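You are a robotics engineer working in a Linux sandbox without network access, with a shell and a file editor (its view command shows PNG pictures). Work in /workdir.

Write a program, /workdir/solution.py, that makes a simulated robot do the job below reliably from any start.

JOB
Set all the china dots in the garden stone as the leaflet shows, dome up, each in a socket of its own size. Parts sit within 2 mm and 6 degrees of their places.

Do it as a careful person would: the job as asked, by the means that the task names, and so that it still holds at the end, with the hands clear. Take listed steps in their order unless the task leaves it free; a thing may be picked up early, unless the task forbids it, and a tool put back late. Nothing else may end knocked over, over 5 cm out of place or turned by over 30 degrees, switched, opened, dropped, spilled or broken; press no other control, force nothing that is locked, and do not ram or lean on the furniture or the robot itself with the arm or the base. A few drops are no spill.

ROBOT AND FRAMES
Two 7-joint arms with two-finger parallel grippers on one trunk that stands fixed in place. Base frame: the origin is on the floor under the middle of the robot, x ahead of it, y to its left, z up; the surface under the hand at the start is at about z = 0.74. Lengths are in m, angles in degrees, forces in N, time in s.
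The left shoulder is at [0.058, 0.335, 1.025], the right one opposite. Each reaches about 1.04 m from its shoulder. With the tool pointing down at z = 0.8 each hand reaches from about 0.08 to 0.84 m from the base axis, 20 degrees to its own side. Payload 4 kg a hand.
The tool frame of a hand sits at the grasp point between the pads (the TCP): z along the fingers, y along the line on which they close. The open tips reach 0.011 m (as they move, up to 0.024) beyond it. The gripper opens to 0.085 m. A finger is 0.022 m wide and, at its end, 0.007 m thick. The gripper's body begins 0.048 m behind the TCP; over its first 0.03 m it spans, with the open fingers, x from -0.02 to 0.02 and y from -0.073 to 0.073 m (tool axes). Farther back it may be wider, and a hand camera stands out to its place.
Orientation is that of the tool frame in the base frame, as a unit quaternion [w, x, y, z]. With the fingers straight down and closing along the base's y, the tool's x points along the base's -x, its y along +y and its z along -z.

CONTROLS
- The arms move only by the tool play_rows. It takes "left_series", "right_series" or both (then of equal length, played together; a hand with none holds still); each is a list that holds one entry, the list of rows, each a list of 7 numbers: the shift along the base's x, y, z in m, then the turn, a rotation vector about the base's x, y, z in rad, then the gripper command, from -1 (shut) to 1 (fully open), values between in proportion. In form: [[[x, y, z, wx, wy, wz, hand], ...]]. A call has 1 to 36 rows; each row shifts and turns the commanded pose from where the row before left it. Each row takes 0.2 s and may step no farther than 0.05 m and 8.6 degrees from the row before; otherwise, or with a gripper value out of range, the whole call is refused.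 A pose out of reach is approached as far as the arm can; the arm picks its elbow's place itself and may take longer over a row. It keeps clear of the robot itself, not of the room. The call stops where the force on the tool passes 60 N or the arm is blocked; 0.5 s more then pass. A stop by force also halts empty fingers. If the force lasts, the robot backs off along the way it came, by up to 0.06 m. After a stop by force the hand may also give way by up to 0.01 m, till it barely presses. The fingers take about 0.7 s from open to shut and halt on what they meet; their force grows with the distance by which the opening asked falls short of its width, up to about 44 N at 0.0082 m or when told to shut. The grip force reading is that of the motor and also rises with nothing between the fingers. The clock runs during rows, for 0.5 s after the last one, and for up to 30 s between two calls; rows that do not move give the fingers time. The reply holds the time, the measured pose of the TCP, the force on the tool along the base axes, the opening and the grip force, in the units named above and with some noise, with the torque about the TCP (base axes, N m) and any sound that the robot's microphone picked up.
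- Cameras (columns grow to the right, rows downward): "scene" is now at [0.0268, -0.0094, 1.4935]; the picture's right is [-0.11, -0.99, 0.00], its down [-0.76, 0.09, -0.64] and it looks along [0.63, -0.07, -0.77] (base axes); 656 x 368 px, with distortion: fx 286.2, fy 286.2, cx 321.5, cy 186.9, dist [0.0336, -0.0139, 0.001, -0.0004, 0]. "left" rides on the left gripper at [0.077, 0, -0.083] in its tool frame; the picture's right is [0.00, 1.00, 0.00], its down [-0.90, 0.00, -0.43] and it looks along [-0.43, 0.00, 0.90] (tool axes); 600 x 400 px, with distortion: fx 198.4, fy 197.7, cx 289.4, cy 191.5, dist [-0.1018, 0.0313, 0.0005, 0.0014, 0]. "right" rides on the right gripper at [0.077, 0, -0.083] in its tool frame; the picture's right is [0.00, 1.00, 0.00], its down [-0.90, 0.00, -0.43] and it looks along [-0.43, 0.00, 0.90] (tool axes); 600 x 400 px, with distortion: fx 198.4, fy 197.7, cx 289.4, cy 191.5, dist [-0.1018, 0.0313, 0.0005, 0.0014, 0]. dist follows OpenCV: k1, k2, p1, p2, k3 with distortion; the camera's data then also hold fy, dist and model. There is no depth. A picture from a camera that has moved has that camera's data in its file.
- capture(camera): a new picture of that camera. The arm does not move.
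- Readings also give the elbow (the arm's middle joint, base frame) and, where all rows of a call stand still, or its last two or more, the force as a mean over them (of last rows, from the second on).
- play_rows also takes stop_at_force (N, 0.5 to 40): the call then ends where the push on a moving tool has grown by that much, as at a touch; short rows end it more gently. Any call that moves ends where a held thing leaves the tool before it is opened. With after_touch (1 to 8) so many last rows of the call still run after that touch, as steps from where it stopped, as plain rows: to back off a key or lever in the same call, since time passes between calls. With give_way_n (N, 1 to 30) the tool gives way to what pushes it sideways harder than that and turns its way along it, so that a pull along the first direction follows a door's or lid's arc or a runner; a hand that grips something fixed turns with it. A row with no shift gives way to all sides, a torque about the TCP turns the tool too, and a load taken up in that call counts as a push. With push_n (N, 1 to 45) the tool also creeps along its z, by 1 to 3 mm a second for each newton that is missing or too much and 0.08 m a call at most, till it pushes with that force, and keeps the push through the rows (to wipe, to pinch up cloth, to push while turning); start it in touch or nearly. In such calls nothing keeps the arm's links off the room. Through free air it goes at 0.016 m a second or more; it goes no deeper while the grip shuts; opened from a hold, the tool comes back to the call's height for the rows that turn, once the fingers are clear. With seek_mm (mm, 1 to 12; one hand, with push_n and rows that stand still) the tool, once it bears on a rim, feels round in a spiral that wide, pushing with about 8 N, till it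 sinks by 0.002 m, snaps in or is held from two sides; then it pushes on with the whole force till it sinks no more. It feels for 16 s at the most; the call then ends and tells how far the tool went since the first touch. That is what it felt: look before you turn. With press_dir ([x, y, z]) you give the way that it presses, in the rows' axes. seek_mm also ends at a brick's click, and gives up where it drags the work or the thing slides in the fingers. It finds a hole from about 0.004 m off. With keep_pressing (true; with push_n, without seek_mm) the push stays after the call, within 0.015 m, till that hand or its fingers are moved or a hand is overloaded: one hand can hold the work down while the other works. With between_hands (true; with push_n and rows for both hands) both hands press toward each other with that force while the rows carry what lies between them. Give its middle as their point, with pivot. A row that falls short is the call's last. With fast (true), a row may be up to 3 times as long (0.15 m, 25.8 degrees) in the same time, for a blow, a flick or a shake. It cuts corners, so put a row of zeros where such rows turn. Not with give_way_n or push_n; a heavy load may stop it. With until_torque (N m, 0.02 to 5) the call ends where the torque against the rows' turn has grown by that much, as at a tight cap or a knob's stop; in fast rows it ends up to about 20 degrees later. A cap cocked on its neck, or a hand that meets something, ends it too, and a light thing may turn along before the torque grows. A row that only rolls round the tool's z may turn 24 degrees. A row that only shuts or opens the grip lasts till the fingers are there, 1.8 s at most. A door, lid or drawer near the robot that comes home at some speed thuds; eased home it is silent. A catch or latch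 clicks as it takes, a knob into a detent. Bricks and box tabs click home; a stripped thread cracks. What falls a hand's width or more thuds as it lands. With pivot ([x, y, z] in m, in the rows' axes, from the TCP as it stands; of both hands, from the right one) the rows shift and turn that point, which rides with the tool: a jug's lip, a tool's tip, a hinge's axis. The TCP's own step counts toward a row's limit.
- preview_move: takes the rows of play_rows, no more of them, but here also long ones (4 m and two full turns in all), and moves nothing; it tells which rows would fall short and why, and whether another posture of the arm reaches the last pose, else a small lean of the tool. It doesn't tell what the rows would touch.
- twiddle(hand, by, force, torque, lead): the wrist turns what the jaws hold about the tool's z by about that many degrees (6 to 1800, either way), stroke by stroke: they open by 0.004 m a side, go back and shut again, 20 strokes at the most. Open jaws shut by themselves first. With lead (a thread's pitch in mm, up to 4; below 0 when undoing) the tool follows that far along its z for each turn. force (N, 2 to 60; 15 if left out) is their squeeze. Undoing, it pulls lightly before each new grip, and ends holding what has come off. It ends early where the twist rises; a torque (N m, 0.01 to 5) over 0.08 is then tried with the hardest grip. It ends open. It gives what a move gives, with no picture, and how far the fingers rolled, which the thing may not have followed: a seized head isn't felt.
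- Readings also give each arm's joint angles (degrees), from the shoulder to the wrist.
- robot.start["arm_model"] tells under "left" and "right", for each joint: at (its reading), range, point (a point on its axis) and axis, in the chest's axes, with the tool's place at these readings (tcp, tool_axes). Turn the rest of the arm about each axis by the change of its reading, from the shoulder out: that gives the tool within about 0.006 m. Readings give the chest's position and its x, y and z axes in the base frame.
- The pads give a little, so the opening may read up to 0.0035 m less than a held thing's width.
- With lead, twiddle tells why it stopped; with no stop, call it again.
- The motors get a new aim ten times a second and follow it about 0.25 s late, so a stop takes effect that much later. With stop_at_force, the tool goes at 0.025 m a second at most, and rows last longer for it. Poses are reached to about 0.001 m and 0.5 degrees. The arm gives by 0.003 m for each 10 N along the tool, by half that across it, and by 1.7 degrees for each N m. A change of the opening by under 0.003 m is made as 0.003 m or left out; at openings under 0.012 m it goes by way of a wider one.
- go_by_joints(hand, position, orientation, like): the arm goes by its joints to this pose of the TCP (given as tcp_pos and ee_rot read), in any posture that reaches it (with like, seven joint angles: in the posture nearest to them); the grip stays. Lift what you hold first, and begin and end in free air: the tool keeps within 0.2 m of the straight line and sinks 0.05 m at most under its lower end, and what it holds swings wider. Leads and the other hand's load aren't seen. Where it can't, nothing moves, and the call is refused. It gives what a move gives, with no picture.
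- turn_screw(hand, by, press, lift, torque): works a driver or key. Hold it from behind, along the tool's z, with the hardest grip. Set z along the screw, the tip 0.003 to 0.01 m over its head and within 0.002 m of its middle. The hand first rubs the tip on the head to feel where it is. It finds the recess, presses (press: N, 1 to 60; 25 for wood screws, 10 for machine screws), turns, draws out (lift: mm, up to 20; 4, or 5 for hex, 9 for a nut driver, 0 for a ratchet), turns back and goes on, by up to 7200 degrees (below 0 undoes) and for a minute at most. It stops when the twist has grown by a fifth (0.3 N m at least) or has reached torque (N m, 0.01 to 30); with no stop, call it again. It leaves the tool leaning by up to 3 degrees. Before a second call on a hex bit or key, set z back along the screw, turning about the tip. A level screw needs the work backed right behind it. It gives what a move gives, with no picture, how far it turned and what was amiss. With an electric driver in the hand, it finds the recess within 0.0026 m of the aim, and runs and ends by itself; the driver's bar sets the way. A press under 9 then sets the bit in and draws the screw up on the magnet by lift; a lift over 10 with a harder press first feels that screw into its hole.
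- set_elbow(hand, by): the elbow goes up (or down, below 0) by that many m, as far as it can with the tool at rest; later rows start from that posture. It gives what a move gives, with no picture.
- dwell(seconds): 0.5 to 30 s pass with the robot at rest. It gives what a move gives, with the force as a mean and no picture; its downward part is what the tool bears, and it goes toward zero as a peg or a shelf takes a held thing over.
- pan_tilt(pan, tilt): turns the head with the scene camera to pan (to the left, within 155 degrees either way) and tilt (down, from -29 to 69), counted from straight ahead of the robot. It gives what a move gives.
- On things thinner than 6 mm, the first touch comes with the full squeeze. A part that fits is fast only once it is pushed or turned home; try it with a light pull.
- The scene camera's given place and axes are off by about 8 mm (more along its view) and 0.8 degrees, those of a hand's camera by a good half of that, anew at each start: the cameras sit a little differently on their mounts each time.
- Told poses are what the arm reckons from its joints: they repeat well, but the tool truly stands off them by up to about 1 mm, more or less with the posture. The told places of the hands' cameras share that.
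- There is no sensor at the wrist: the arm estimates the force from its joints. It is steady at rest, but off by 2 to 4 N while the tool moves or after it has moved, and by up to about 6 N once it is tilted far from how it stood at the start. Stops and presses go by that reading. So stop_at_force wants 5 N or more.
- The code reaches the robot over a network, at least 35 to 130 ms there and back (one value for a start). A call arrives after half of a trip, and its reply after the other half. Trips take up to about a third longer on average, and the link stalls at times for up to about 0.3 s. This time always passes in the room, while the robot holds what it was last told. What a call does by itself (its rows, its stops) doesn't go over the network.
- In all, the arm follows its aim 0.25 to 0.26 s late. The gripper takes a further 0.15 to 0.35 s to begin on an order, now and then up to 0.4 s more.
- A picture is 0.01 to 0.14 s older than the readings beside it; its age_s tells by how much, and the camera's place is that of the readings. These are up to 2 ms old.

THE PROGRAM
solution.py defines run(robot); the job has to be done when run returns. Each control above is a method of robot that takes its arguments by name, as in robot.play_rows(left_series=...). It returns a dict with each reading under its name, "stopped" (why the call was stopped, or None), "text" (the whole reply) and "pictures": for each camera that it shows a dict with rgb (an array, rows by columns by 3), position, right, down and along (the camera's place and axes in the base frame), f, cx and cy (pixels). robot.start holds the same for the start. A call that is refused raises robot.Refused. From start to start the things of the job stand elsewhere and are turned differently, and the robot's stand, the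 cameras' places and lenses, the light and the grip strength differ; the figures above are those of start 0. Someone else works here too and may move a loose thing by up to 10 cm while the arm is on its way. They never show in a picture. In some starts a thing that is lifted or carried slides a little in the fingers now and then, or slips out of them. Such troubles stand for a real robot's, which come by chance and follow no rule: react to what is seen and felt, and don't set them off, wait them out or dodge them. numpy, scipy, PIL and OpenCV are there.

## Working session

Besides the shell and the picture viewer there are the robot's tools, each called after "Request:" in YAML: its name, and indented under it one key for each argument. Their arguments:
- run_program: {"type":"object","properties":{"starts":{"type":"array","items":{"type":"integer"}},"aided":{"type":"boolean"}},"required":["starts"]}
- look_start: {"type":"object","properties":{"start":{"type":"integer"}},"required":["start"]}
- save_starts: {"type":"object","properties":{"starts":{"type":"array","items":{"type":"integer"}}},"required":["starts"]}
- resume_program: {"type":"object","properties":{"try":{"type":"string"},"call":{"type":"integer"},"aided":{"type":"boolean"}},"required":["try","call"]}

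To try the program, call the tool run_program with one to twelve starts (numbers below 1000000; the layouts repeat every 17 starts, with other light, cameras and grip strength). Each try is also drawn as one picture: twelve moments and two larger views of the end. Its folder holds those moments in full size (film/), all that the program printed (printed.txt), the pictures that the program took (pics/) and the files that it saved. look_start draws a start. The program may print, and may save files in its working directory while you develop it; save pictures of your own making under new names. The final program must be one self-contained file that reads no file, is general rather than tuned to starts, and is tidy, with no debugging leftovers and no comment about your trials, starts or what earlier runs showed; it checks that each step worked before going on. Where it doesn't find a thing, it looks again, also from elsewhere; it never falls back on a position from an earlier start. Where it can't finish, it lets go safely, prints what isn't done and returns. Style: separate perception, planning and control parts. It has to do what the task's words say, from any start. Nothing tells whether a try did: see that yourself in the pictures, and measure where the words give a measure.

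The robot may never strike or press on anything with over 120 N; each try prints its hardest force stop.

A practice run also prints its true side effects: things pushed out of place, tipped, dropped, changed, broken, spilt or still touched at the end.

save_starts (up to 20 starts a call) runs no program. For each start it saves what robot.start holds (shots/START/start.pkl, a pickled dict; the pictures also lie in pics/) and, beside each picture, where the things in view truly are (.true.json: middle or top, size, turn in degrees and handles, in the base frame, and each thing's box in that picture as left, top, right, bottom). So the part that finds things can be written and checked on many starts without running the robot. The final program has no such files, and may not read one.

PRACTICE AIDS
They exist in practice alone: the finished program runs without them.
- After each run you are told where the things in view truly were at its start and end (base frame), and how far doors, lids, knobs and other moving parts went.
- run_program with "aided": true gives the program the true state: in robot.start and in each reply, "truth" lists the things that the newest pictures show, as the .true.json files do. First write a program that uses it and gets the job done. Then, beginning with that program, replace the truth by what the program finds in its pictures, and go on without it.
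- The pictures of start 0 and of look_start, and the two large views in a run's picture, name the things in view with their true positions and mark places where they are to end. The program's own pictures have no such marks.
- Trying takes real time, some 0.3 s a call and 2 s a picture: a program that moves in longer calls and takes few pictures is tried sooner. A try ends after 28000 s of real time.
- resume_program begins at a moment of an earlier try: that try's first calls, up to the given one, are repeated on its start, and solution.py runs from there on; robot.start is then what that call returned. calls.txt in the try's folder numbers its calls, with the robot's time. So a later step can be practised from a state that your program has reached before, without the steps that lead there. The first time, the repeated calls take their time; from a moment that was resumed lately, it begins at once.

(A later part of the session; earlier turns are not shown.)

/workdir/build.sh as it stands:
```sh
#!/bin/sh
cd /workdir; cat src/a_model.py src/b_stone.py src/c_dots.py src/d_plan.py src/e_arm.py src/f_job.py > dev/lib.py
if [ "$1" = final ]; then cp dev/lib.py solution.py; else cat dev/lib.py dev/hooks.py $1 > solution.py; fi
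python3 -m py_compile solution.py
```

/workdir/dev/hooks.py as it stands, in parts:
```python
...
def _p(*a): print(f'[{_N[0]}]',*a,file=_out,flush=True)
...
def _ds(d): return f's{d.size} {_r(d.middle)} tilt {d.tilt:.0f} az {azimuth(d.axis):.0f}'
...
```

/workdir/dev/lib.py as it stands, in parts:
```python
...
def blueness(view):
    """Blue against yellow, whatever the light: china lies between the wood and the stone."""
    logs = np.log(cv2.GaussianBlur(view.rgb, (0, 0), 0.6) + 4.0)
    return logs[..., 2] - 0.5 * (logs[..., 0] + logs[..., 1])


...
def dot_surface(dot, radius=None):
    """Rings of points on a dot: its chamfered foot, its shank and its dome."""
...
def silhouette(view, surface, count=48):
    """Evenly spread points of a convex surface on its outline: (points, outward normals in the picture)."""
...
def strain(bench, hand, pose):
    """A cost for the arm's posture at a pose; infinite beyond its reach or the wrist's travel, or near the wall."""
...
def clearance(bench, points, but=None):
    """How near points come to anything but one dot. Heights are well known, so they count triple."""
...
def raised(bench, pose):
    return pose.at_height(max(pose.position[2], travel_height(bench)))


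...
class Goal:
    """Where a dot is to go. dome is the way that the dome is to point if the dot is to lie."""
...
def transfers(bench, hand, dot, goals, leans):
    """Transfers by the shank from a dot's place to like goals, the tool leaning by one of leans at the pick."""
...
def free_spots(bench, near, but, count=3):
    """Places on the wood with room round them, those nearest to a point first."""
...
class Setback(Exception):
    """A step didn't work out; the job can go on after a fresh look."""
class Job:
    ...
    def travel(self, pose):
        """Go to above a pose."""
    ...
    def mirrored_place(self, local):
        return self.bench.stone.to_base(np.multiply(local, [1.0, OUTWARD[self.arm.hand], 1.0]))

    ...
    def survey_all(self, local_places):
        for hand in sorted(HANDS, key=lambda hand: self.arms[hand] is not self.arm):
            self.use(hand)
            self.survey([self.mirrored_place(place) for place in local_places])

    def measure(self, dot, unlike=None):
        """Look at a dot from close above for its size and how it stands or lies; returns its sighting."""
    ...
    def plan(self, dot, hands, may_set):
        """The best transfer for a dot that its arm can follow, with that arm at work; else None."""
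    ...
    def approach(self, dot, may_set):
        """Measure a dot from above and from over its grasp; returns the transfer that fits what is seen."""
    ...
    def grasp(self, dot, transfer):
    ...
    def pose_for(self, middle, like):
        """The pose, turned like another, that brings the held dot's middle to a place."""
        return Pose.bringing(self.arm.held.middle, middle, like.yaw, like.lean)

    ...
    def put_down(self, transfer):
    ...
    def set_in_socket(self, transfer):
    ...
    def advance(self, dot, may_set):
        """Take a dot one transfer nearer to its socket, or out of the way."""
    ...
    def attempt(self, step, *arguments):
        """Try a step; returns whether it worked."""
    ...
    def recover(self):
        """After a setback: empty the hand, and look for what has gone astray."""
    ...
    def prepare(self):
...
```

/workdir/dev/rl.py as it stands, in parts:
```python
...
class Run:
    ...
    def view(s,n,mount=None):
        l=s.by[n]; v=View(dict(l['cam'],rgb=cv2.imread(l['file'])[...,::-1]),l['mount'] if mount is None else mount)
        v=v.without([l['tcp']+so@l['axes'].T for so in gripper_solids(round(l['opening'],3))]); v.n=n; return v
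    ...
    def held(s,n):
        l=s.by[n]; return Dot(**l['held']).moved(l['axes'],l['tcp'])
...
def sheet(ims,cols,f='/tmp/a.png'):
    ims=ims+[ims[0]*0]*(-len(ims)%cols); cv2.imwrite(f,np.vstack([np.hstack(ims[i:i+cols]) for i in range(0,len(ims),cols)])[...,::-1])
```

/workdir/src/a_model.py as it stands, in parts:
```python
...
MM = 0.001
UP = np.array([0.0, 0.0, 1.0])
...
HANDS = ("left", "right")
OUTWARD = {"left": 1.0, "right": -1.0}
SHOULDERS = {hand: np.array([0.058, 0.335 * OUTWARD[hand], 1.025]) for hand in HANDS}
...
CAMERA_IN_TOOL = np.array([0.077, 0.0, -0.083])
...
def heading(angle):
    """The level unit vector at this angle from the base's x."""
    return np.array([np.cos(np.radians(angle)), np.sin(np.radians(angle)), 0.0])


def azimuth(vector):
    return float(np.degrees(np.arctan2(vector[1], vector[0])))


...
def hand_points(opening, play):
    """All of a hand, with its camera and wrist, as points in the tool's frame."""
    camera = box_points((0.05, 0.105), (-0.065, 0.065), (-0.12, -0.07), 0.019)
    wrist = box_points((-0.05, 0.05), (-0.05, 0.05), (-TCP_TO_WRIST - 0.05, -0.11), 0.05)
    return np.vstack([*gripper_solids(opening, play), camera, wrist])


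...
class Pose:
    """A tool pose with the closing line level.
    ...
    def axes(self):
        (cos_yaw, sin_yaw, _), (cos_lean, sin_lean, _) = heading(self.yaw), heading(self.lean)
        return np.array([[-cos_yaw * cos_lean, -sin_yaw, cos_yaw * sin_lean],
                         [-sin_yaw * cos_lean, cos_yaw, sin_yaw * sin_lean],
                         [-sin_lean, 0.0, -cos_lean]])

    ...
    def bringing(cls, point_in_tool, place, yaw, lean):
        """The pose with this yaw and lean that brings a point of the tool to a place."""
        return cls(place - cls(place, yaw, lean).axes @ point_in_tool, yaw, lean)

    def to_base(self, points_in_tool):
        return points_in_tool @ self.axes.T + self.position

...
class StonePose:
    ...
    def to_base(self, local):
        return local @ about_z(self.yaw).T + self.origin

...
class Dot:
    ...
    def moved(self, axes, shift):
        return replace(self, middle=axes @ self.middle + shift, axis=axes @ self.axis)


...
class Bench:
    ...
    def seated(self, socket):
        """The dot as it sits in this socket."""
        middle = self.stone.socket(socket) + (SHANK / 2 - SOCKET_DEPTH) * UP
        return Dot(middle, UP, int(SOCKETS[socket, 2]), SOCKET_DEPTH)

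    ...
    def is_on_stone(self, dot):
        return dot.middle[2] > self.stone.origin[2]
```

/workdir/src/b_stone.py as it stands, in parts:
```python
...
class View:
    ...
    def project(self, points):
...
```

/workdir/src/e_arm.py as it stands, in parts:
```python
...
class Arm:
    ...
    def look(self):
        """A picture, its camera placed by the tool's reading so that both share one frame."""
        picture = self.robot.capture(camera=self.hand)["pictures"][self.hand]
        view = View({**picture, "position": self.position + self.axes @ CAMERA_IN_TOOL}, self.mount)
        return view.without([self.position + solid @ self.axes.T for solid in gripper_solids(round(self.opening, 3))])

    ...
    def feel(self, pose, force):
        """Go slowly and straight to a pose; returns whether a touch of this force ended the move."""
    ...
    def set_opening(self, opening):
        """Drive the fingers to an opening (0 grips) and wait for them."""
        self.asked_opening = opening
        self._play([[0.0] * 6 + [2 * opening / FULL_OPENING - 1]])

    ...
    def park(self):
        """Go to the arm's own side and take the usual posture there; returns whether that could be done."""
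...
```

View /tmp/a.png

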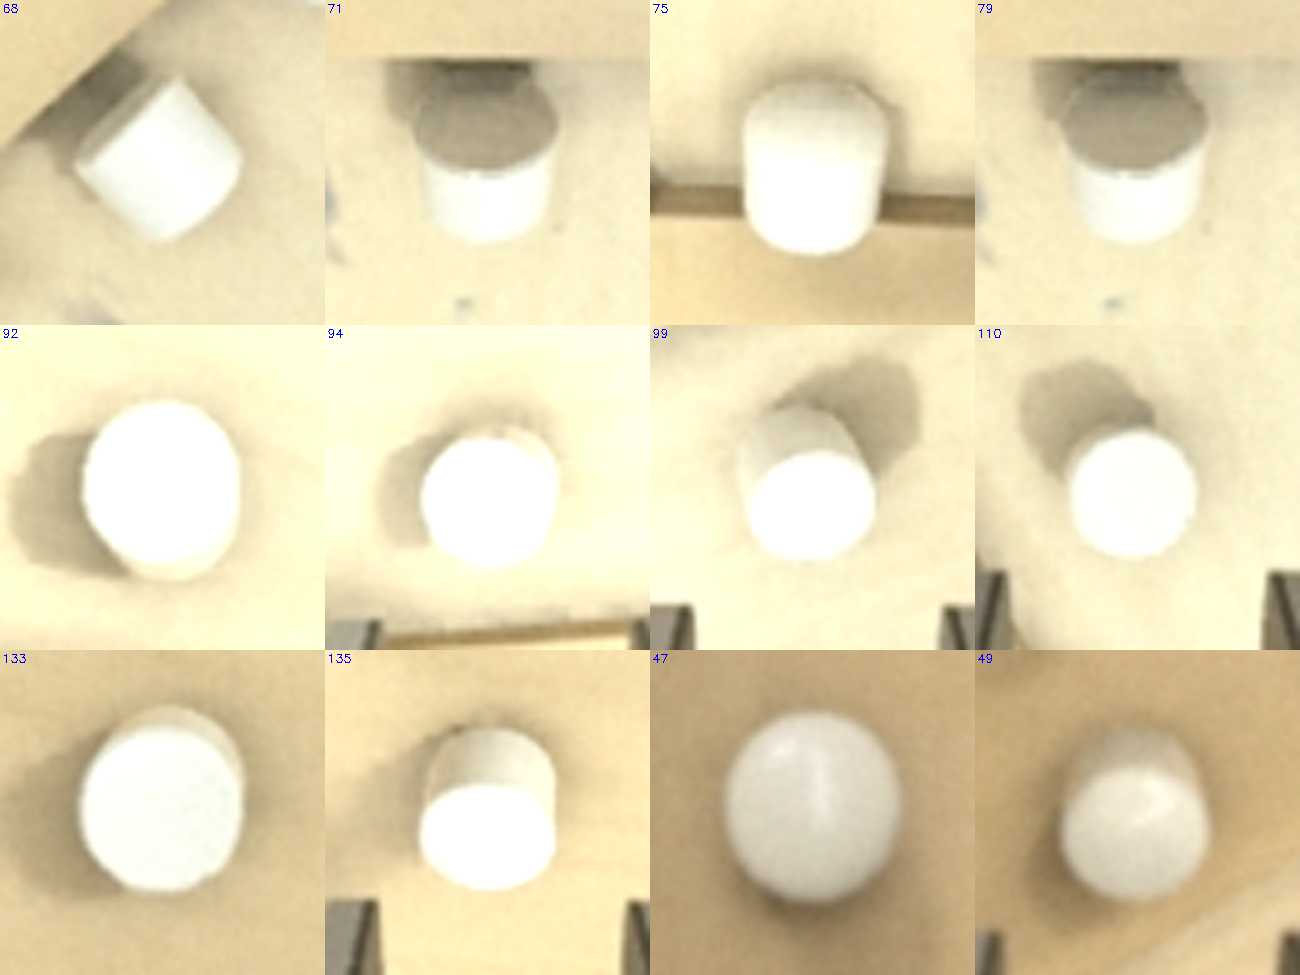

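```bash
cd /workdir && cat >> dev/rl.py <<'E'

def fits(R):
    "(call, kind, Dot) of the measured / fit lines of a run"
    import re
    out=[]
    for l in open(R.dir+'/trace.txt'):
        m=re.match(r'\[(\d+)\]\s+(measured|fit) s(\d) \[(.*?)\] tilt (\d+) az (-?\d+)',l)
        if m:
            t,a=np.radians(float(m[5])),float(m[6]); out.append((int(m[1]),m[2],Dot(np.array(eval(m[4]))*MM,heading(a)*np.sin(t)+UP*np.cos(t),int(m[3]))))
    return out
def crop(v,c,half=24,sc=4,text='',dots=(),chroma=False):
    p=np.round(v.project(c)).astype(int)
    if chroma:
        b=cv2.getRectSubPix(blueness(v),(2*half+1,2*half+1),tuple(map(float,p))); lo,hi=np.percentile(b,[3,99]); im=np.dstack([np.clip((b-lo)/(hi-lo),0,1)]*3)
    else:
        im=cv2.getRectSubPix(v.rgb,(2*half+1,2*half+1),tuple(map(float,p))); im=np.clip(im/im.max(),0,1)**1.6
    im=cv2.resize((im*255).astype(np.uint8),None,fx=sc,fy=sc,interpolation=cv2.INTER_CUBIC)
    for dot,col in zip(dots,[(255,0,0),(0,160,255),(0,255,0)]*30):
        q,_=silhouette(v,dot_surface(dot))
        for u in (v.project(q)-p+half+.5)*sc-.5: cv2.circle(im,tuple(np.round(u).astype(int).tolist()),0,col,-1)
    cv2.putText(im,text,(2,11),0,.38,(0,0,255),1)
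    return im
E
cat > /tmp/q.py <<'E'
import sys; sys.path.insert(0,'/workdir/dev')
from rl import *
ims=[]
for s in (17,18,21,22,23,25,26,28):
    R=Run(f'010_start{s}')
    for n,k,d in fits(R):
        if d.tilt>45: ims.append(crop(R.view(n),d.middle,text=f'{s}/{n} {k[0]} s{d.size} az{azimuth(d.axis):.0f}'))
print(len(ims)); sheet(ims[:54],9)
E
python3 /tmp/q.py
```

```text
64
```

View /tmp/a.png

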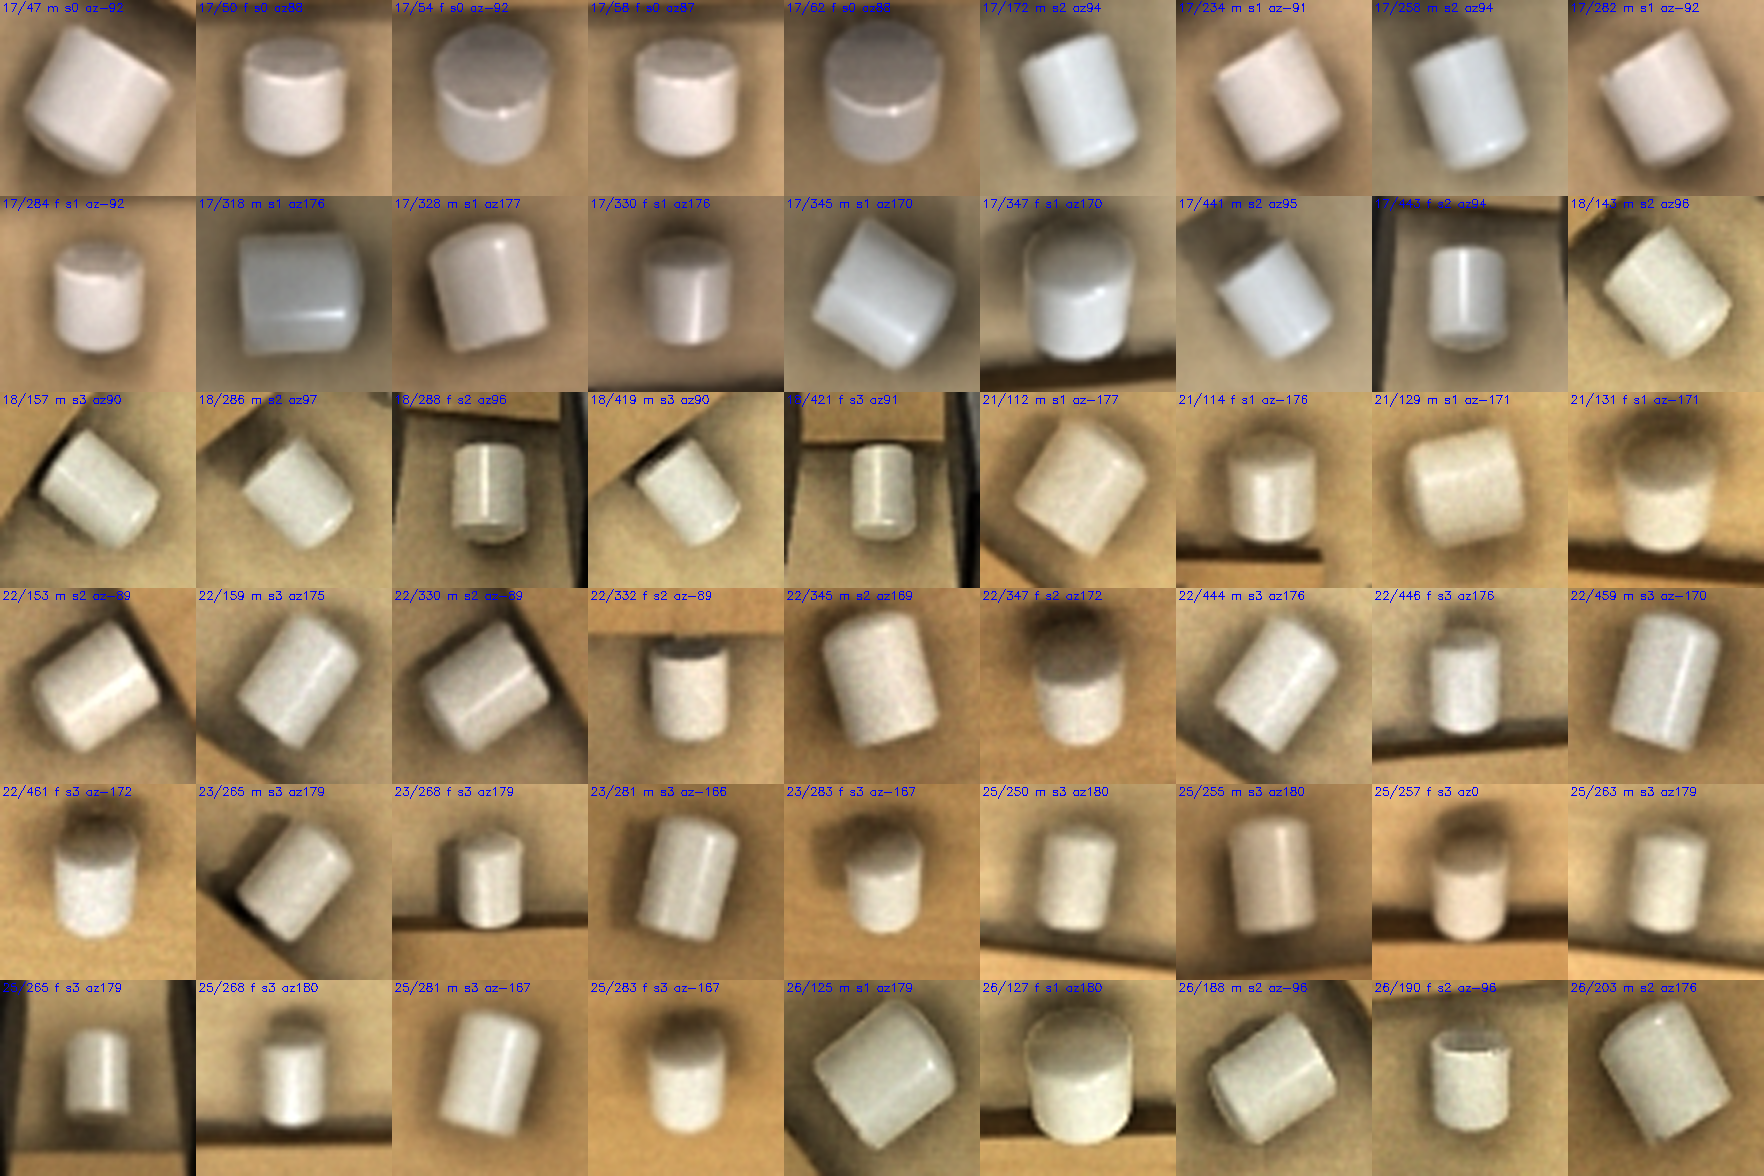

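```bash
cd /workdir && cat > dev/x_flip.py <<'E'

_FORCE={}
_opts=options
def options(bench,dot,hands,may_set):
    if _FORCE.get('lay'):
        found=[]
        for hand in hands:
            spots=free_spots(bench,SHOULDERS[hand]+[0.5,-0.05*OUTWARD[hand],0.0],dot)
            goals=[Goal(s,dome=azimuth(SHOULDERS[hand]-s)+a) for s in spots[:2] for a in (0,60,-60,180)]
            found+=transfers(bench,hand,dot,goals,(35,-55))
        yield sorted(found,key=lambda t:t.cost)
    else: yield from _opts(bench,dot,hands,may_set)
_bec=Dot.become
def _become(s,seen,doubt):
    if _FORCE.get('dot') is s and seen.axis@_FORCE['axis']<-.5: seen=replace(seen,axis=-seen.axis)
    _bec(s,seen,doubt)
Dot.become=_become
def _views(job,dot,label):
    a=job.arm; way=azimuth(dot.middle-SHOULDERS[a.hand]); n0=_N[0]
    for turn,h,back in ((10,.16,0),(100,.11,0),(200,.11,0.02),(30,.135,.077),(130,.135,.077)):
        yaw=way+OUTWARD[a.hand]*turn
        p=raised(job.bench,Pose.bringing(CAMERA_IN_TOOL,dot.middle+h*UP-back*heading(yaw),yaw,0.0))
        if strain(job.bench,a.hand,p)<np.inf and clearance(job.bench,p.to_base(hand_points(.02,.02)))>0 and job.attempt(job.travel,p): a.look()
    _p('LABEL',label,n0,_N[0],_ds(dot))
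def _run(robot):
    job=Job(robot); job.prepare(); b=job.bench; rng=np.random.default_rng(int(b.stone.origin[0]*1e6))
    def easy(size): return min((d for d in b.loose if d.size==size and d.tilt<5 and not b.is_on_stone(d) and d.turns<3),key=lambda d:abs(d.middle[0]-.55)+.5*abs(abs(d.middle[1])-.25),default=None)
    def flip(size):
        d=easy(size); d.turns+=1; _FORCE.clear(); _FORCE['lay']=True
        t=job.approach(d,False); _FORCE.clear()
        if t is None: raise Setback('no lay')
        job.grasp(d,t); job.put_down(t); d=t.result; _views(job,d,'lying')
        d.axis=-d.axis; _FORCE.update(dot=d,axis=d.axis.copy())
        for _ in range(2):
            if d.tilt<45: break
            t=job.approach(d,False)
            if t is None: raise Setback('no stand')
            job.grasp(d,t); job.put_down(t); d=t.result; _FORCE.update(dot=d,axis=d.axis.copy())
        _FORCE.clear(); _views(job,d,'inverted')
        job.measure(d)
        if d.tilt>45: raise Setback('toppled')
        d.size=size; t=job.plan(d,HANDS,True); a=job.arm; a.asked_opening=t.width+.012
        job.travel(t.pick); a.feel(t.pick,8); a.set_opening(0); a.held=d.moved(a.axes.T,-a.axes.T@a.position); a.held.middle[1]=0; b.loose.remove(d)
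        job.set_in_socket(t); _views(job,b.seated(t.socket),f'socket-inverted {t.socket}')
    def normal(size):
        d=easy(size); job.advance(d,True)
    def drop(size,local):
        d=easy(size); d.turns+=1; t=job.approach(d,False)
        if t is None: raise Setback('none')
        job.grasp(d,t); c=job.mirrored_place(local); job.travel(job.pose_for(c,t.pick)); job.arm.set_opening(.04); job.arm.held=None; job.robot.dwell(seconds=1.5)
        _views(job,Dot(c+.01*UP,UP,size),'dropped')
    for size in range(5):
        for f in (flip,normal):
            try:
                if not job.attempt(f,size): job.recover()
            except Exception: _p(_tb.format_exc()); _FORCE.clear(); job.recover()
    for size,loc in zip(rng.permutation([1,2,3,4,1,2]),[(-.03,.28,0),(-.2,.2,0),(-.06,.09,0),(.0,.10,0),(-.03,.11,0),(0,.03,0)]):
        try:
            if not job.attempt(drop,int(size),np.array(loc)+[*rng.normal(0,.008,2),0]): job.recover()
        except Exception: _p(_tb.format_exc()); job.recover()
    job.survey_all(job.SURVEY_VIEWS); job.park()
E
./build.sh dev/x_flip.py
```

```text
(no output)
```

Request:
run_program:
  starts: [19,20,24,27,30,33]

```text
start 19: the program ran to its end; ended at 420 s after 290 calls; force stops 0; side effects: none; picture: runs/011_start19/film.png
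truly, at the start (base frame, m): largest china dot middle [0.581, 0.225, 0.76], turned 26.0 degrees; largest china dot middle [0.685, -0.437, 0.76], turned 18.0 degrees; large china dot middle [0.406, 0.022, 0.751], turned -86.0 degrees; large china dot middle [0.717, -0.016, 0.76], turned -89.0 degrees; large china dot middle [0.726, -0.28, 0.76], turned -61.0 degrees; large china dot middle [0.381, -0.193, 0.751], turned -79.0 degrees; medium china dot middle [0.656, -0.239, 0.76], turned 158.0 degrees; medium china dot middle [0.405, -0.248, 0.751], turned 148.0 degrees; medium china dot middle [0.608, 0.155, 0.76], turned -161.0 degrees; medium china dot middle [0.635, 0.336, 0.76], turned -105.0 degrees; small china dot middle [0.649, -0.392, 0.76], turned -154.0 degrees; small china dot middle [0.726, -0.19, 0.76], turned -85.0 degrees; small china dot middle [0.483, 0.337, 0.76], turned 86.0 degrees; small china dot middle [0.405, -0.014, 0.751], turned 16.0 degrees; smallest china dot middle [0.543, -0.344, 0.759], turned -132.0 degrees; smallest china dot middle [0.634, 0.197, 0.759], turned -141.0 degrees
truly, at the end (base frame, m): largest china dot middle [0.573, 0.088, 0.78], turned 17.0 degrees; largest china dot middle [0.685, -0.437, 0.76], turned 18.0 degrees; large china dot middle [0.573, -0.075, 0.788], turned -82.0 degrees; large china dot middle [0.717, -0.016, 0.76], turned -89.0 degrees; large china dot middle [0.547, -0.159, 0.78], turned -46.0 degrees; large china dot middle [0.511, -0.136, 0.788], turned -84.0 degrees; medium china dot middle [0.656, -0.239, 0.76], turned 158.0 degrees; medium china dot middle [0.354, -0.216, 0.748], turned -155.0 degrees; medium china dot middle [0.535, 0.055, 0.78], turned -173.0 degrees; medium china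 dot middle [0.635, 0.336, 0.76], turned -105.0 degrees; small china dot middle [0.536, -0.139, 0.781], turned 165.0 degrees; small china dot middle [0.726, -0.19, 0.76], turned -85.0 degrees; small china dot middle [0.611, 0.033, 0.78], turned 71.0 degrees; small china dot middle [0.405, -0.014, 0.751], turned 16.0 degrees; smallest china dot middle [0.578, -0.355, 0.755], turned -131.0 degrees; smallest china dot middle [0.634, 0.197, 0.759], turned -141.0 degrees
Setback: no lay.
Setback: no lay.
Setback: no lay.
Setback: no lay.
Setback: no lay.

start 20: the program ran to its end; ended at 459 s after 303 calls; force stops 0; side effects: none; picture: runs/011_start20/film.png
truly, at the start (base frame, m): largest china dot middle [0.575, 0.161, 0.76], turned -148.0 degrees; largest china dot middle [0.555, -0.406, 0.76], turned -166.0 degrees; large china dot middle [0.479, 0.21, 0.76], turned 123.0 degrees; large china dot middle [0.666, 0.112, 0.76], turned -34.0 degrees; large china dot middle [0.585, -0.318, 0.76], turned -103.0 degrees; large china dot middle [0.294, -0.237, 0.751], turned 59.0 degrees; medium china dot middle [0.713, -0.154, 0.76], turned 69.0 degrees; medium china dot middle [0.452, -0.468, 0.76], turned 57.0 degrees; medium china dot middle [0.629, 0.124, 0.76], turned -90.0 degrees; medium china dot middle [0.643, 0.304, 0.76], turned -93.0 degrees; small china dot middle [0.686, -0.356, 0.76], turned -177.0 degrees; small china dot middle [0.706, -0.295, 0.76], turned 64.0 degrees; small china dot middle [0.511, 0.11, 0.76], turned -88.0 degrees; small china dot middle [0.502, 0.304, 0.76], turned -49.0 degrees; smallest china dot middle [0.515, -0.37, 0.759], turned -96.0 degrees; smallest china dot middle [0.571, 0.303, 0.759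], turned 79.0 degrees
truly, at the end (base frame, m): largest china dot middle [0.573, 0.038, 0.78], turned -155.0 degrees; largest china dot middle [0.555, -0.406, 0.76], turned -166.0 degrees; large china dot middle [0.426, 0.082, 0.75], turned 94.0 degrees; large china dot middle [0.546, 0.013, 0.788], turned -37.0 degrees; large china dot middle [0.547, -0.208, 0.78], turned -95.0 degrees; large china dot middle [0.294, -0.237, 0.751], turned 59.0 degrees; medium china dot middle [0.713, -0.154, 0.76], turned 69.0 degrees; medium china dot middle [0.571, -0.2, 0.788], turned 57.0 degrees; medium china dot middle [0.509, 0.001, 0.788], turned -93.0 degrees; medium china dot middle [0.643, 0.304, 0.76], turned -93.0 degrees; small china dot middle [0.686, -0.356, 0.76], turned -177.0 degrees; small china dot middle [0.706, -0.295, 0.76], turned 64.0 degrees; small china dot middle [0.544, 0.21, 0.756], turned -178.0 degrees; small china dot middle [0.413, -0.012, 0.751], turned -70.0 degrees; smallest china dot middle [0.604, -0.124, 0.783], turned -94.0 degrees; smallest china dot middle [0.546, -0.034, 0.779], turned 56.0 degrees
Setback: no lay.
Setback: no lay.
Setback: a dot is no longer where it was.
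Setback: no way to take a dot was found.
Setback: no lay.
Setback: a dot slid in the fingers.
Setback: no lay.

start 24: the program ran to its end; ended at 419 s after 290 calls; force stops 0; side effects: none; picture: runs/011_start24/film.png
truly, at the start (base frame, m): largest china dot middle [0.621, 0.34, 0.76], turned -90.0 degrees; largest china dot middle [0.777, -0.323, 0.76], turned -173.0 degrees; large china dot middle [0.461, 0.028, 0.751], turned -167.0 degrees; large china dot middle [0.755, 0.186, 0.76], turned -99.0 degrees; large china dot middle [0.691, -0.358, 0.76], turned -55.0 degrees; large china dot middle [0.377, -0.15, 0.751], turned 88.0 degrees; medium china dot middle [0.662, -0.192, 0.76], turned 77.0 degrees; medium china dot middle [0.525, -0.318, 0.76], turned -173.0 degrees; medium china dot middle [0.736, 0.227, 0.76], turned 109.0 degrees; medium china dot middle [0.732, 0.325, 0.76], turned -179.0 degrees; small china dot middle [0.759, -0.247, 0.76], turned 129.0 degrees; small china dot middle [0.409, 0.344, 0.751], turned -114.0 degrees; small china dot middle [0.442, -0.11, 0.751], turned -8.0 degrees; smallest china dot middle [0.51, -0.385, 0.759], turned 76.0 degrees; smallest china dot middle [0.621, 0.282, 0.759], turned 18.0 degrees; smallest china dot middle [0.636, -0.371, 0.759], turned 32.0 degrees
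truly, at the end (base frame, m): largest china dot middle [0.623, 0.139, 0.78], turned -104.0 degrees; largest china dot middle [0.777, -0.323, 0.76], turned -173.0 degrees; large china dot middle [0.461, 0.028, 0.751], turned -167.0 degrees; large china dot middle [0.619, 0.11, 0.788], turned -106.0 degrees; large china dot middle [0.691, -0.358, 0.76], turned -55.0 degrees; large china dot middle [0.597, -0.108, 0.78], turned 61.0 degrees; medium china dot middle [0.576, -0.265, 0.758], turned 15.0 degrees; medium china dot middle [0.661, -0.087, 0.78], turned -168.0 degrees; medium china dot middle [0.565, 0.106, 0.788], turned 101.0 degrees; medium china dot middle [0.732, 0.325, 0.76], turned -179.0 degrees; small china dot middle [0.759, -0.247, 0.76], turned 129.0 degrees; small china dot middle [0.775, 0.045, 0.76], turned 54.0 degrees; small china dot middle [0.345, 0.2, 0.75], turned -55.0 degrees; small china dot middle [0.586, -0.064, 0.78], turned -21.0 degrees; smallest china dot middle [0.51, -0.385, 0.759], turned 76.0 degrees; smallest china dot middle [0.596, 0.066, 0.779], turned 1.0 degrees
Setback: no lay.
Setback: no lay.
Setback: no lay.
Setback: no lay.
Setback: no lay.

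start 27: the program ran to its end; ended at 384 s after 255 calls; force stops 0; side effects: none; picture: runs/011_start27/film.png
truly, at the start (base frame, m): largest china dot middle [0.715, 0.237, 0.76], turned -37.0 degrees; largest china dot middle [0.749, -0.284, 0.76], turned -8.0 degrees; large china dot middle [0.529, 0.26, 0.76], turned -72.0 degrees; large china dot middle [0.77, 0.165, 0.76], turned 74.0 degrees; large china dot middle [0.635, -0.392, 0.76], turned -85.0 degrees; large china dot middle [0.521, -0.41, 0.76], turned -16.0 degrees; medium china dot middle [0.658, -0.243, 0.76], turned 102.0 degrees; medium china dot middle [0.452, -0.081, 0.751], turned 24.0 degrees; medium china dot middle [0.713, 0.168, 0.76], turned -66.0 degrees; medium china dot middle [0.67, 0.196, 0.76], turned -22.0 degrees; small china dot middle [0.74, -0.334, 0.76], turned 51.0 degrees; small china dot middle [0.769, -0.233, 0.76], turned -73.0 degrees; small china dot middle [0.445, -0.009, 0.751], turned -136.0 degrees; small china dot middle [0.404, 0.08, 0.751], turned 4.0 degrees; smallest china dot middle [0.438, -0.387, 0.75], turned -95.0 degrees; smallest china dot middle [0.734, 0.274, 0.759], turned 168.0 degrees
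truly, at the end (base frame, m): largest china dot middle [0.623, 0.088, 0.78], turned -53.0 degrees; largest china dot middle [0.749, -0.284, 0.76], turned -8.0 degrees; large china dot middle [0.597, 0.077, 0.78], turned -74.0 degrees; large china dot middle [0.77, 0.165, 0.76], turned 74.0 degrees; large china dot middle [0.425, -0.245, 0.751], turned -91.0 degrees; large china dot middle [0.521, -0.41, 0.76], turned -16.0 degrees; medium china dot middle [0.658, -0.243, 0.76], turned 102.0 degrees; medium china dot middle [0.618, -0.134, 0.788], turned 24.0 degrees; medium china dot middle [0.713, 0.168, 0.76], turned -66.0 degrees; medium china dot middle [0.586, 0.262, 0.757], turned -155.0 degrees; small china dot middle [0.74, -0.334, 0.76], turned 51.0 degrees; small china dot middle [0.566, -0.137, 0.788], turned -67.0 degrees; small china dot middle [0.445, -0.009, 0.751], turned -136.0 degrees; small china dot middle [0.404, 0.08, 0.751], turned 4.0 degrees; smallest china dot middle [0.583, -0.159, 0.787], turned -87.0 degrees; smallest china dot middle [0.734, 0.274, 0.759], turned 168.0 degrees
Setback: no lay.
Setback: no lay.
Setback: a dot is of another size than it seemed.
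Setback: a dot is of another size than it seemed.
Setback: a dot is of another size than it seemed.
Setback: no way to take a dot was found.
Setback: no lay.
Setback: a dot isn't seen well.
Setback: a dot isn't seen well.

start 30: the program ran to its end; ended at 359 s after 257 calls; force stops 0; side effects: none; picture: runs/011_start30/film.png
truly, at the start (base frame, m): largest china dot middle [0.708, 0.318, 0.76], turned 5.0 degrees; largest china dot middle [0.557, -0.241, 0.76], turned 166.0 degrees; large china dot middle [0.493, 0.349, 0.76], turned 65.0 degrees; large china dot middle [0.722, 0.228, 0.76], turned -20.0 degrees; large china dot middle [0.612, -0.37, 0.76], turned 123.0 degrees; large china dot middle [0.472, -0.298, 0.76], turned -122.0 degrees; medium china dot middle [0.704, -0.16, 0.76], turned -125.0 degrees; medium china dot middle [0.48, -0.353, 0.76], turned -150.0 degrees; medium china dot middle [0.66, 0.212, 0.76], turned -177.0 degrees; medium china dot middle [0.693, 0.398, 0.76], turned -49.0 degrees; small china dot middle [0.555, -0.342, 0.76], turned -163.0 degrees; small china dot middle [0.711, -0.096, 0.76], turned 56.0 degrees; small china dot middle [0.455, 0.406, 0.76], turned 0.0 degrees; small china dot middle [0.47, 0.199, 0.76], turned -169.0 degrees; smallest china dot middle [0.394, -0.119, 0.75], turned 58.0 degrees; smallest china dot middle [0.554, 0.336, 0.759], turned 136.0 degrees
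truly, at the end (base frame, m): largest china dot middle [0.708, 0.318, 0.76], turned 5.0 degrees; largest china dot middle [0.573, -0.12, 0.78], turned 173.0 degrees; large china dot middle [0.493, 0.349, 0.76], turned 65.0 degrees; large china dot middle [0.553, 0.308, 0.759], turned -89.0 degrees; large china dot middle [0.574, -0.085, 0.788], turned 124.0 degrees; large china dot middle [0.547, -0.109, 0.78], turned -127.0 degrees; medium china dot middle [0.532, -0.089, 0.783], turned -70.0 degrees; medium china dot middle [0.612, -0.086, 0.78], turned -138.0 degrees; medium china dot middle [0.66, 0.212, 0.76], turned -177.0 degrees; medium china dot middle [0.693, 0.398, 0.76], turned -49.0 degrees; small china dot middle [0.555, -0.342, 0.76], turned -163.0 degrees; small china dot middle [0.711, -0.096, 0.76], turned 56.0 degrees; small china dot middle [0.455, 0.406, 0.76], turned 0.0 degrees; small china dot middle [0.536, 0.083, 0.78], turned -169.0 degrees; smallest china dot middle [0.394, -0.119, 0.75], turned 58.0 degrees; smallest china dot middle [0.6, 0.066, 0.779], turned 119.0 degrees
Setback: no lay.
Setback: no lay.
Setback: no lay.
Setback: no lay.
Setback: no lay.
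Setback: a dot is of another size than it seemed.
Setback: a dot isn't seen well.
Setback: a dot is of another size than it seemed.

start 33: the program ran to its end; ended at 420 s after 295 calls; force stops 0; side effects: none; picture: runs/011_start33/film.png
truly, at the start (base frame, m): largest china dot middle [0.706, 0.344, 0.76], turned -161.0 degrees; largest china dot middle [0.74, -0.215, 0.76], turned -155.0 degrees; large china dot middle [0.558, 0.241, 0.76], turned -94.0 degrees; large china dot middle [0.621, 0.224, 0.76], turned -90.0 degrees; large china dot middle [0.654, -0.268, 0.76], turned -84.0 degrees; large china dot middle [0.425, -0.071, 0.751], turned 130.0 degrees; medium china dot middle [0.636, -0.195, 0.76], turned 147.0 degrees; medium china dot middle [0.531, -0.37, 0.76], turned 83.0 degrees; medium china dot middle [0.722, 0.226, 0.76], turned -116.0 degrees; medium china dot middle [0.643, 0.388, 0.76], turned -79.0 degrees; small china dot middle [0.681, -0.219, 0.76], turned -10.0 degrees; small china dot middle [0.755, -0.134, 0.76], turned 14.0 degrees; small china dot middle [0.429, 0.13, 0.751], turned -113.0 degrees; small china dot middle [0.55, 0.386, 0.76], turned 103.0 degrees; smallest china dot middle [0.581, -0.381, 0.759], turned -40.0 degrees; smallest china dot middle [0.777, 0.359, 0.759], turned -171.0 degrees
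truly, at the end (base frame, m): largest china dot middle [0.623, 0.138, 0.78], turned 178.0 degrees; largest china dot middle [0.74, -0.215, 0.76], turned -155.0 degrees; large china dot middle [0.597, 0.127, 0.78], turned -95.0 degrees; large china dot middle [0.663, 0.269, 0.759], turned 91.0 degrees; large china dot middle [0.587, -0.015, 0.787], turned -120.0 degrees; large china dot middle [0.425, -0.071, 0.751], turned 130.0 degrees; medium china dot middle [0.627, -0.067, 0.786], turned -165.0 degrees; medium china dot middle [0.584, -0.087, 0.78], turned 107.0 degrees; medium china dot middle [0.722, 0.226, 0.76], turned -116.0 degrees; medium china dot middle [0.643, 0.388, 0.76], turned -79.0 degrees; small china dot middle [0.358, -0.263, 0.747], turned -42.0 degrees; small china dot middle [0.755, -0.134, 0.76], turned 14.0 degrees; small china dot middle [0.429, 0.13, 0.751], turned -113.0 degrees; small china dot middle [0.585, 0.082, 0.78], turned 76.0 degrees; smallest china dot middle [0.596, -0.047, 0.779], turned -17.0 degrees; smallest china dot middle [0.777, 0.359, 0.759], turned -171.0 degrees
Setback: no lay.
Setback: no lay.
Setback: no lay.
Setback: no lay.
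Setback: no lay.
Setback: a dot isn't seen well.
```

```bash
cd /workdir && python3 - <<'E'
s=open('dev/x_flip.py').read()
a=s.index("_opts=options"); b=s.index("_bec=Dot.become")
s=s[:a]+s[b:]
a=s.index("        d=easy(size); d.turns+=1; _FORCE.clear(); _FORCE['lay']=True"); b=s.index("        _FORCE.clear(); _views(job,d,'inverted')")
s=s[:a]+'''        d=easy(size); d.turns+=1; d.axis=-UP; _FORCE.update(dot=d,axis=-UP)
        for _ in range(4):
            if d.tilt<45: break
            t=job.approach(d,False)
            if t is None: raise Setback('no way')
            job.grasp(d,t); job.put_down(t); d=t.result; _FORCE.update(dot=d,axis=d.axis.copy())
            if d.tilt>45: _views(job,replace(d,axis=-d.axis),'lying')
'''+s[b:]
a=s.index("    for size,loc in zip("); b=s.index("    job.survey_all(")
s=s[:a]+"    job.park()\n"
s=s.replace("for f in (flip,normal):","for f in (flip,flip) if size==4 else (flip,):")
open('dev/x_flip2.py','w').write(s)
E
./build.sh dev/x_flip2.py
```

```text
(no output)
```

Request:
run_program:
  starts: [36,37,41,44,47]

```text
start 36: the program ran to its end; ended at 283 s after 149 calls; force stops 0; side effects: none; picture: runs/012_start36/film.png
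truly, at the start (base frame, m): largest china dot middle [0.581, 0.225, 0.76], turned 26.0 degrees; largest china dot middle [0.685, -0.437, 0.76], turned 18.0 degrees; large china dot middle [0.406, 0.022, 0.751], turned -86.0 degrees; large china dot middle [0.717, -0.016, 0.76], turned -89.0 degrees; large china dot middle [0.726, -0.28, 0.76], turned -62.0 degrees; large china dot middle [0.381, -0.193, 0.751], turned -79.0 degrees; medium china dot middle [0.656, -0.239, 0.76], turned 158.0 degrees; medium china dot middle [0.405, -0.248, 0.751], turned 148.0 degrees; medium china dot middle [0.608, 0.155, 0.76], turned -161.0 degrees; medium china dot middle [0.635, 0.336, 0.76], turned -105.0 degrees; small china dot middle [0.649, -0.392, 0.76], turned -154.0 degrees; small china dot middle [0.726, -0.19, 0.76], turned -85.0 degrees; small china dot middle [0.483, 0.337, 0.76], turned 86.0 degrees; small china dot middle [0.405, -0.015, 0.751], turned 16.0 degrees; smallest china dot middle [0.543, -0.344, 0.759], turned -132.0 degrees; smallest china dot middle [0.634, 0.197, 0.759], turned -141.0 degrees
truly, at the end (base frame, m): largest china dot middle [0.574, 0.088, 0.78], turned -103.0 degrees; largest china dot middle [0.685, -0.437, 0.76], turned 18.0 degrees; large china dot middle [0.406, 0.022, 0.751], turned -86.0 degrees; large china dot middle [0.717, -0.016, 0.76], turned -89.0 degrees; large china dot middle [0.726, -0.28, 0.76], turned -61.0 degrees; large china dot middle [0.381, -0.193, 0.751], turned -79.0 degrees; medium china dot middle [0.656, -0.239, 0.76], turned 158.0 degrees; medium china dot middle [0.405, -0.248, 0.751], turned 148.0 degrees; medium china dot middle [0.608, 0.155, 0.76], turned -161.0 degrees; medium china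 dot middle [0.635, 0.336, 0.76], turned -105.0 degrees; small china dot middle [0.649, -0.392, 0.76], turned -154.0 degrees; small china dot middle [0.726, -0.19, 0.76], turned -85.0 degrees; small china dot middle [0.483, 0.337, 0.76], turned 86.0 degrees; small china dot middle [0.405, -0.015, 0.751], turned 16.0 degrees; smallest china dot middle [0.543, -0.344, 0.759], turned -132.0 degrees; smallest china dot middle [0.634, 0.197, 0.759], turned -141.0 degrees
Setback: there is no pose for the hand.
Setback: a dot isn't seen well.
Setback: no way.
Setback: the hand didn't get where it was to go.
Setback: no way.

start 37: the program ran to its end; ended at 622 s after 333 calls; force stops 0; side effects: none; picture: runs/012_start37/film.png
truly, at the start (base frame, m): largest china dot middle [0.575, 0.161, 0.76], turned -148.0 degrees; largest china dot middle [0.555, -0.406, 0.76], turned -166.0 degrees; large china dot middle [0.479, 0.21, 0.76], turned 123.0 degrees; large china dot middle [0.666, 0.112, 0.76], turned -34.0 degrees; large china dot middle [0.585, -0.318, 0.76], turned -103.0 degrees; large china dot middle [0.294, -0.237, 0.751], turned 59.0 degrees; medium china dot middle [0.713, -0.154, 0.76], turned 69.0 degrees; medium china dot middle [0.452, -0.468, 0.76], turned 57.0 degrees; medium china dot middle [0.629, 0.124, 0.76], turned -90.0 degrees; medium china dot middle [0.643, 0.304, 0.76], turned -93.0 degrees; small china dot middle [0.686, -0.356, 0.76], turned -177.0 degrees; small china dot middle [0.706, -0.295, 0.76], turned 64.0 degrees; small china dot middle [0.511, 0.11, 0.76], turned -88.0 degrees; small china dot middle [0.502, 0.304, 0.76], turned -49.0 degrees; smallest china dot middle [0.515, -0.37, 0.759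], turned -96.0 degrees; smallest china dot middle [0.571, 0.303, 0.759], turned 79.0 degrees
truly, at the end (base frame, m): largest china dot middle [0.415, -0.292, 0.752], turned -98.0 degrees; largest china dot middle [0.555, -0.406, 0.76], turned -166.0 degrees; large china dot middle [0.479, 0.21, 0.76], turned 123.0 degrees; large china dot middle [0.666, 0.112, 0.76], turned -34.0 degrees; large china dot middle [0.548, 0.027, 0.78], turned -71.0 degrees; large china dot middle [0.294, -0.237, 0.751], turned 59.0 degrees; medium china dot middle [0.713, -0.154, 0.76], turned 69.0 degrees; medium china dot middle [0.452, -0.468, 0.76], turned 57.0 degrees; medium china dot middle [0.629, 0.124, 0.76], turned -90.0 degrees; medium china dot middle [0.573, 0.172, 0.759], turned 37.0 degrees; small china dot middle [0.686, -0.356, 0.76], turned -177.0 degrees; small china dot middle [0.706, -0.295, 0.76], turned 64.0 degrees; small china dot middle [0.511, 0.11, 0.76], turned -88.0 degrees; small china dot middle [0.415, 0.289, 0.747], turned -81.0 degrees; smallest china dot middle [0.515, -0.37, 0.759], turned -96.0 degrees; smallest china dot middle [0.546, -0.146, 0.779], turned 7.0 degrees
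Setback: the hand didn't get where it was to go.
Setback: a dot slid in the fingers.
Setback: the hand didn't get where it was to go.
Setback: the hand didn't get where it was to go.

start 41: the program ran to its end; ended at 355 s after 193 calls; force stops 0; side effects: none; picture: runs/012_start41/film.png
truly, at the start (base frame, m): largest china dot middle [0.621, 0.34, 0.76], turned -90.0 degrees; largest china dot middle [0.777, -0.323, 0.76], turned -173.0 degrees; large china dot middle [0.461, 0.028, 0.751], turned -167.0 degrees; large china dot middle [0.755, 0.186, 0.76], turned -99.0 degrees; large china dot middle [0.691, -0.358, 0.76], turned -55.0 degrees; large china dot middle [0.377, -0.15, 0.751], turned 88.0 degrees; medium china dot middle [0.662, -0.192, 0.76], turned 77.0 degrees; medium china dot middle [0.525, -0.318, 0.76], turned -173.0 degrees; medium china dot middle [0.736, 0.227, 0.76], turned 108.0 degrees; medium china dot middle [0.732, 0.325, 0.76], turned -179.0 degrees; small china dot middle [0.759, -0.247, 0.76], turned 129.0 degrees; small china dot middle [0.775, 0.045, 0.76], turned 54.0 degrees; small china dot middle [0.409, 0.344, 0.751], turned -114.0 degrees; small china dot middle [0.441, -0.111, 0.751], turned -8.0 degrees; smallest china dot middle [0.51, -0.385, 0.759], turned 76.0 degrees; smallest china dot middle [0.621, 0.282, 0.759], turned 18.0 degrees
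truly, at the end (base frame, m): largest china dot middle [0.544, 0.229, 0.76], turned 35.0 degrees; largest china dot middle [0.777, -0.323, 0.76], turned -173.0 degrees; large china dot middle [0.461, 0.028, 0.751], turned -167.0 degrees; large china dot middle [0.755, 0.186, 0.76], turned -99.0 degrees; large china dot middle [0.691, -0.358, 0.76], turned -55.0 degrees; large china dot middle [0.464, 0.125, 0.751], turned 150.0 degrees; medium china dot middle [0.662, -0.192, 0.76], turned 76.0 degrees; medium china dot middle [0.525, -0.318, 0.76], turned -173.0 degrees; medium china dot middle [0.736, 0.227, 0.76], turned 108.0 degrees; medium china dot middle [0.732, 0.325, 0.76], turned -179.0 degrees; small china dot middle [0.759, -0.247, 0.76], turned 129.0 degrees; small china dot middle [0.775, 0.045, 0.76], turned 54.0 degrees; small china dot middle [0.409, 0.344, 0.751], turned -114.0 degrees; small china dot middle [0.441, -0.111, 0.751], turned -8.0 degrees; smallest china dot middle [0.51, -0.385, 0.759], turned 76.0 degrees; smallest china dot middle [0.621, 0.282, 0.759], turned 18.0 degrees
Setback: a dot slid in the fingers.
Setback: a dot slid in the fingers.
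Setback: the hand didn't get where it was to go.
Setback: the hand didn't get where it was to go.
Setback: no way.
Setback: no way.

start 44: the program ran to its end; ended at 465 s after 245 calls; force stops 0; side effects: none; picture: runs/012_start44/film.png
truly, at the start (base frame, m): largest china dot middle [0.715, 0.237, 0.76], turned -37.0 degrees; largest china dot middle [0.749, -0.284, 0.76], turned -8.0 degrees; large china dot middle [0.529, 0.26, 0.76], turned -72.0 degrees; large china dot middle [0.77, 0.165, 0.76], turned 74.0 degrees; large china dot middle [0.635, -0.392, 0.76], turned -85.0 degrees; large china dot middle [0.521, -0.41, 0.76], turned -16.0 degrees; medium china dot middle [0.658, -0.243, 0.76], turned 102.0 degrees; medium china dot middle [0.452, -0.081, 0.751], turned 24.0 degrees; medium china dot middle [0.713, 0.168, 0.76], turned -66.0 degrees; medium china dot middle [0.67, 0.196, 0.76], turned -22.0 degrees; small china dot middle [0.74, -0.334, 0.76], turned 51.0 degrees; small china dot middle [0.769, -0.233, 0.76], turned -73.0 degrees; small china dot middle [0.445, -0.009, 0.751], turned -136.0 degrees; small china dot middle [0.404, 0.08, 0.751], turned 4.0 degrees; smallest china dot middle [0.438, -0.387, 0.75], turned -95.0 degrees; smallest china dot middle [0.734, 0.274, 0.759], turned 168.0 degrees
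truly, at the end (base frame, m): largest china dot middle [0.623, -0.171, 0.78], turned -157.0 degrees; largest china dot middle [0.749, -0.284, 0.76], turned -8.0 degrees; large china dot middle [0.597, -0.159, 0.78], turned -154.0 degrees; large china dot middle [0.77, 0.165, 0.76], turned 74.0 degrees; large china dot middle [0.635, -0.392, 0.76], turned -85.0 degrees; large china dot middle [0.521, -0.41, 0.76], turned -16.0 degrees; medium china dot middle [0.658, -0.243, 0.76], turned 102.0 degrees; medium china dot middle [0.452, -0.081, 0.751], turned 24.0 degrees; medium china dot middle [0.713, 0.168, 0.76], turned -66.0 degrees; medium china dot middle [0.67, 0.196, 0.76], turned -22.0 degrees; small china dot middle [0.74, -0.334, 0.76], turned 51.0 degrees; small china dot middle [0.769, -0.233, 0.76], turned -73.0 degrees; small china dot middle [0.424, -0.162, 0.75], turned -98.0 degrees; small china dot middle [0.404, 0.08, 0.751], turned 4.0 degrees; smallest china dot middle [0.438, -0.387, 0.75], turned -95.0 degrees; smallest china dot middle [0.734, 0.274, 0.759], turned 168.0 degrees
Setback: a dot isn't seen well.
Setback: the hand didn't get where it was to go.
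Setback: the hand didn't get where it was to go.
Setback: a dot is of another size than it seemed.

start 47: the program ran to its end; ended at 405 s after 206 calls; force stops 0; side effects: none; picture: runs/012_start47/film.png
truly, at the start (base frame, m): largest china dot middle [0.708, 0.318, 0.76], turned 5.0 degrees; largest china dot middle [0.557, -0.241, 0.76], turned 166.0 degrees; large china dot middle [0.493, 0.349, 0.76], turned 65.0 degrees; large china dot middle [0.722, 0.228, 0.76], turned -20.0 degrees; large china dot middle [0.612, -0.37, 0.76], turned 123.0 degrees; large china dot middle [0.472, -0.298, 0.76], turned -122.0 degrees; medium china dot middle [0.704, -0.16, 0.76], turned -125.0 degrees; medium china dot middle [0.48, -0.353, 0.76], turned -150.0 degrees; medium china dot middle [0.66, 0.212, 0.76], turned -177.0 degrees; medium china dot middle [0.693, 0.398, 0.76], turned -49.0 degrees; small china dot middle [0.555, -0.342, 0.76], turned -163.0 degrees; small china dot middle [0.711, -0.096, 0.76], turned 56.0 degrees; small china dot middle [0.455, 0.406, 0.76], turned 0.0 degrees; small china dot middle [0.47, 0.199, 0.76], turned -170.0 degrees; smallest china dot middle [0.394, -0.119, 0.75], turned 58.0 degrees; smallest china dot middle [0.554, 0.336, 0.759], turned 136.0 degrees
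truly, at the end (base frame, m): largest china dot middle [0.708, 0.318, 0.76], turned 5.0 degrees; largest china dot middle [0.573, -0.119, 0.78], turned -47.0 degrees; large china dot middle [0.493, 0.349, 0.76], turned 65.0 degrees; large china dot middle [0.722, 0.228, 0.76], turned -20.0 degrees; large china dot middle [0.612, -0.37, 0.76], turned 123.0 degrees; large china dot middle [0.495, -0.211, 0.76], turned 38.0 degrees; medium china dot middle [0.704, -0.16, 0.76], turned -125.0 degrees; medium china dot middle [0.48, -0.353, 0.76], turned -150.0 degrees; medium china dot middle [0.66, 0.212, 0.76], turned -177.0 degrees; medium china dot middle [0.693, 0.398, 0.76], turned -49.0 degrees; small china dot middle [0.555, -0.342, 0.76], turned -163.0 degrees; small china dot middle [0.711, -0.096, 0.76], turned 56.0 degrees; small china dot middle [0.455, 0.406, 0.76], turned 0.0 degrees; small china dot middle [0.47, 0.199, 0.76], turned -169.0 degrees; smallest china dot middle [0.394, -0.119, 0.75], turned 58.0 degrees; smallest china dot middle [0.554, 0.336, 0.759], turned 136.0 degrees
Setback: a dot slid in the fingers.
Setback: the hand didn't get where it was to go.
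Setback: no way.
Setback: no way.
Setback: no way.
```

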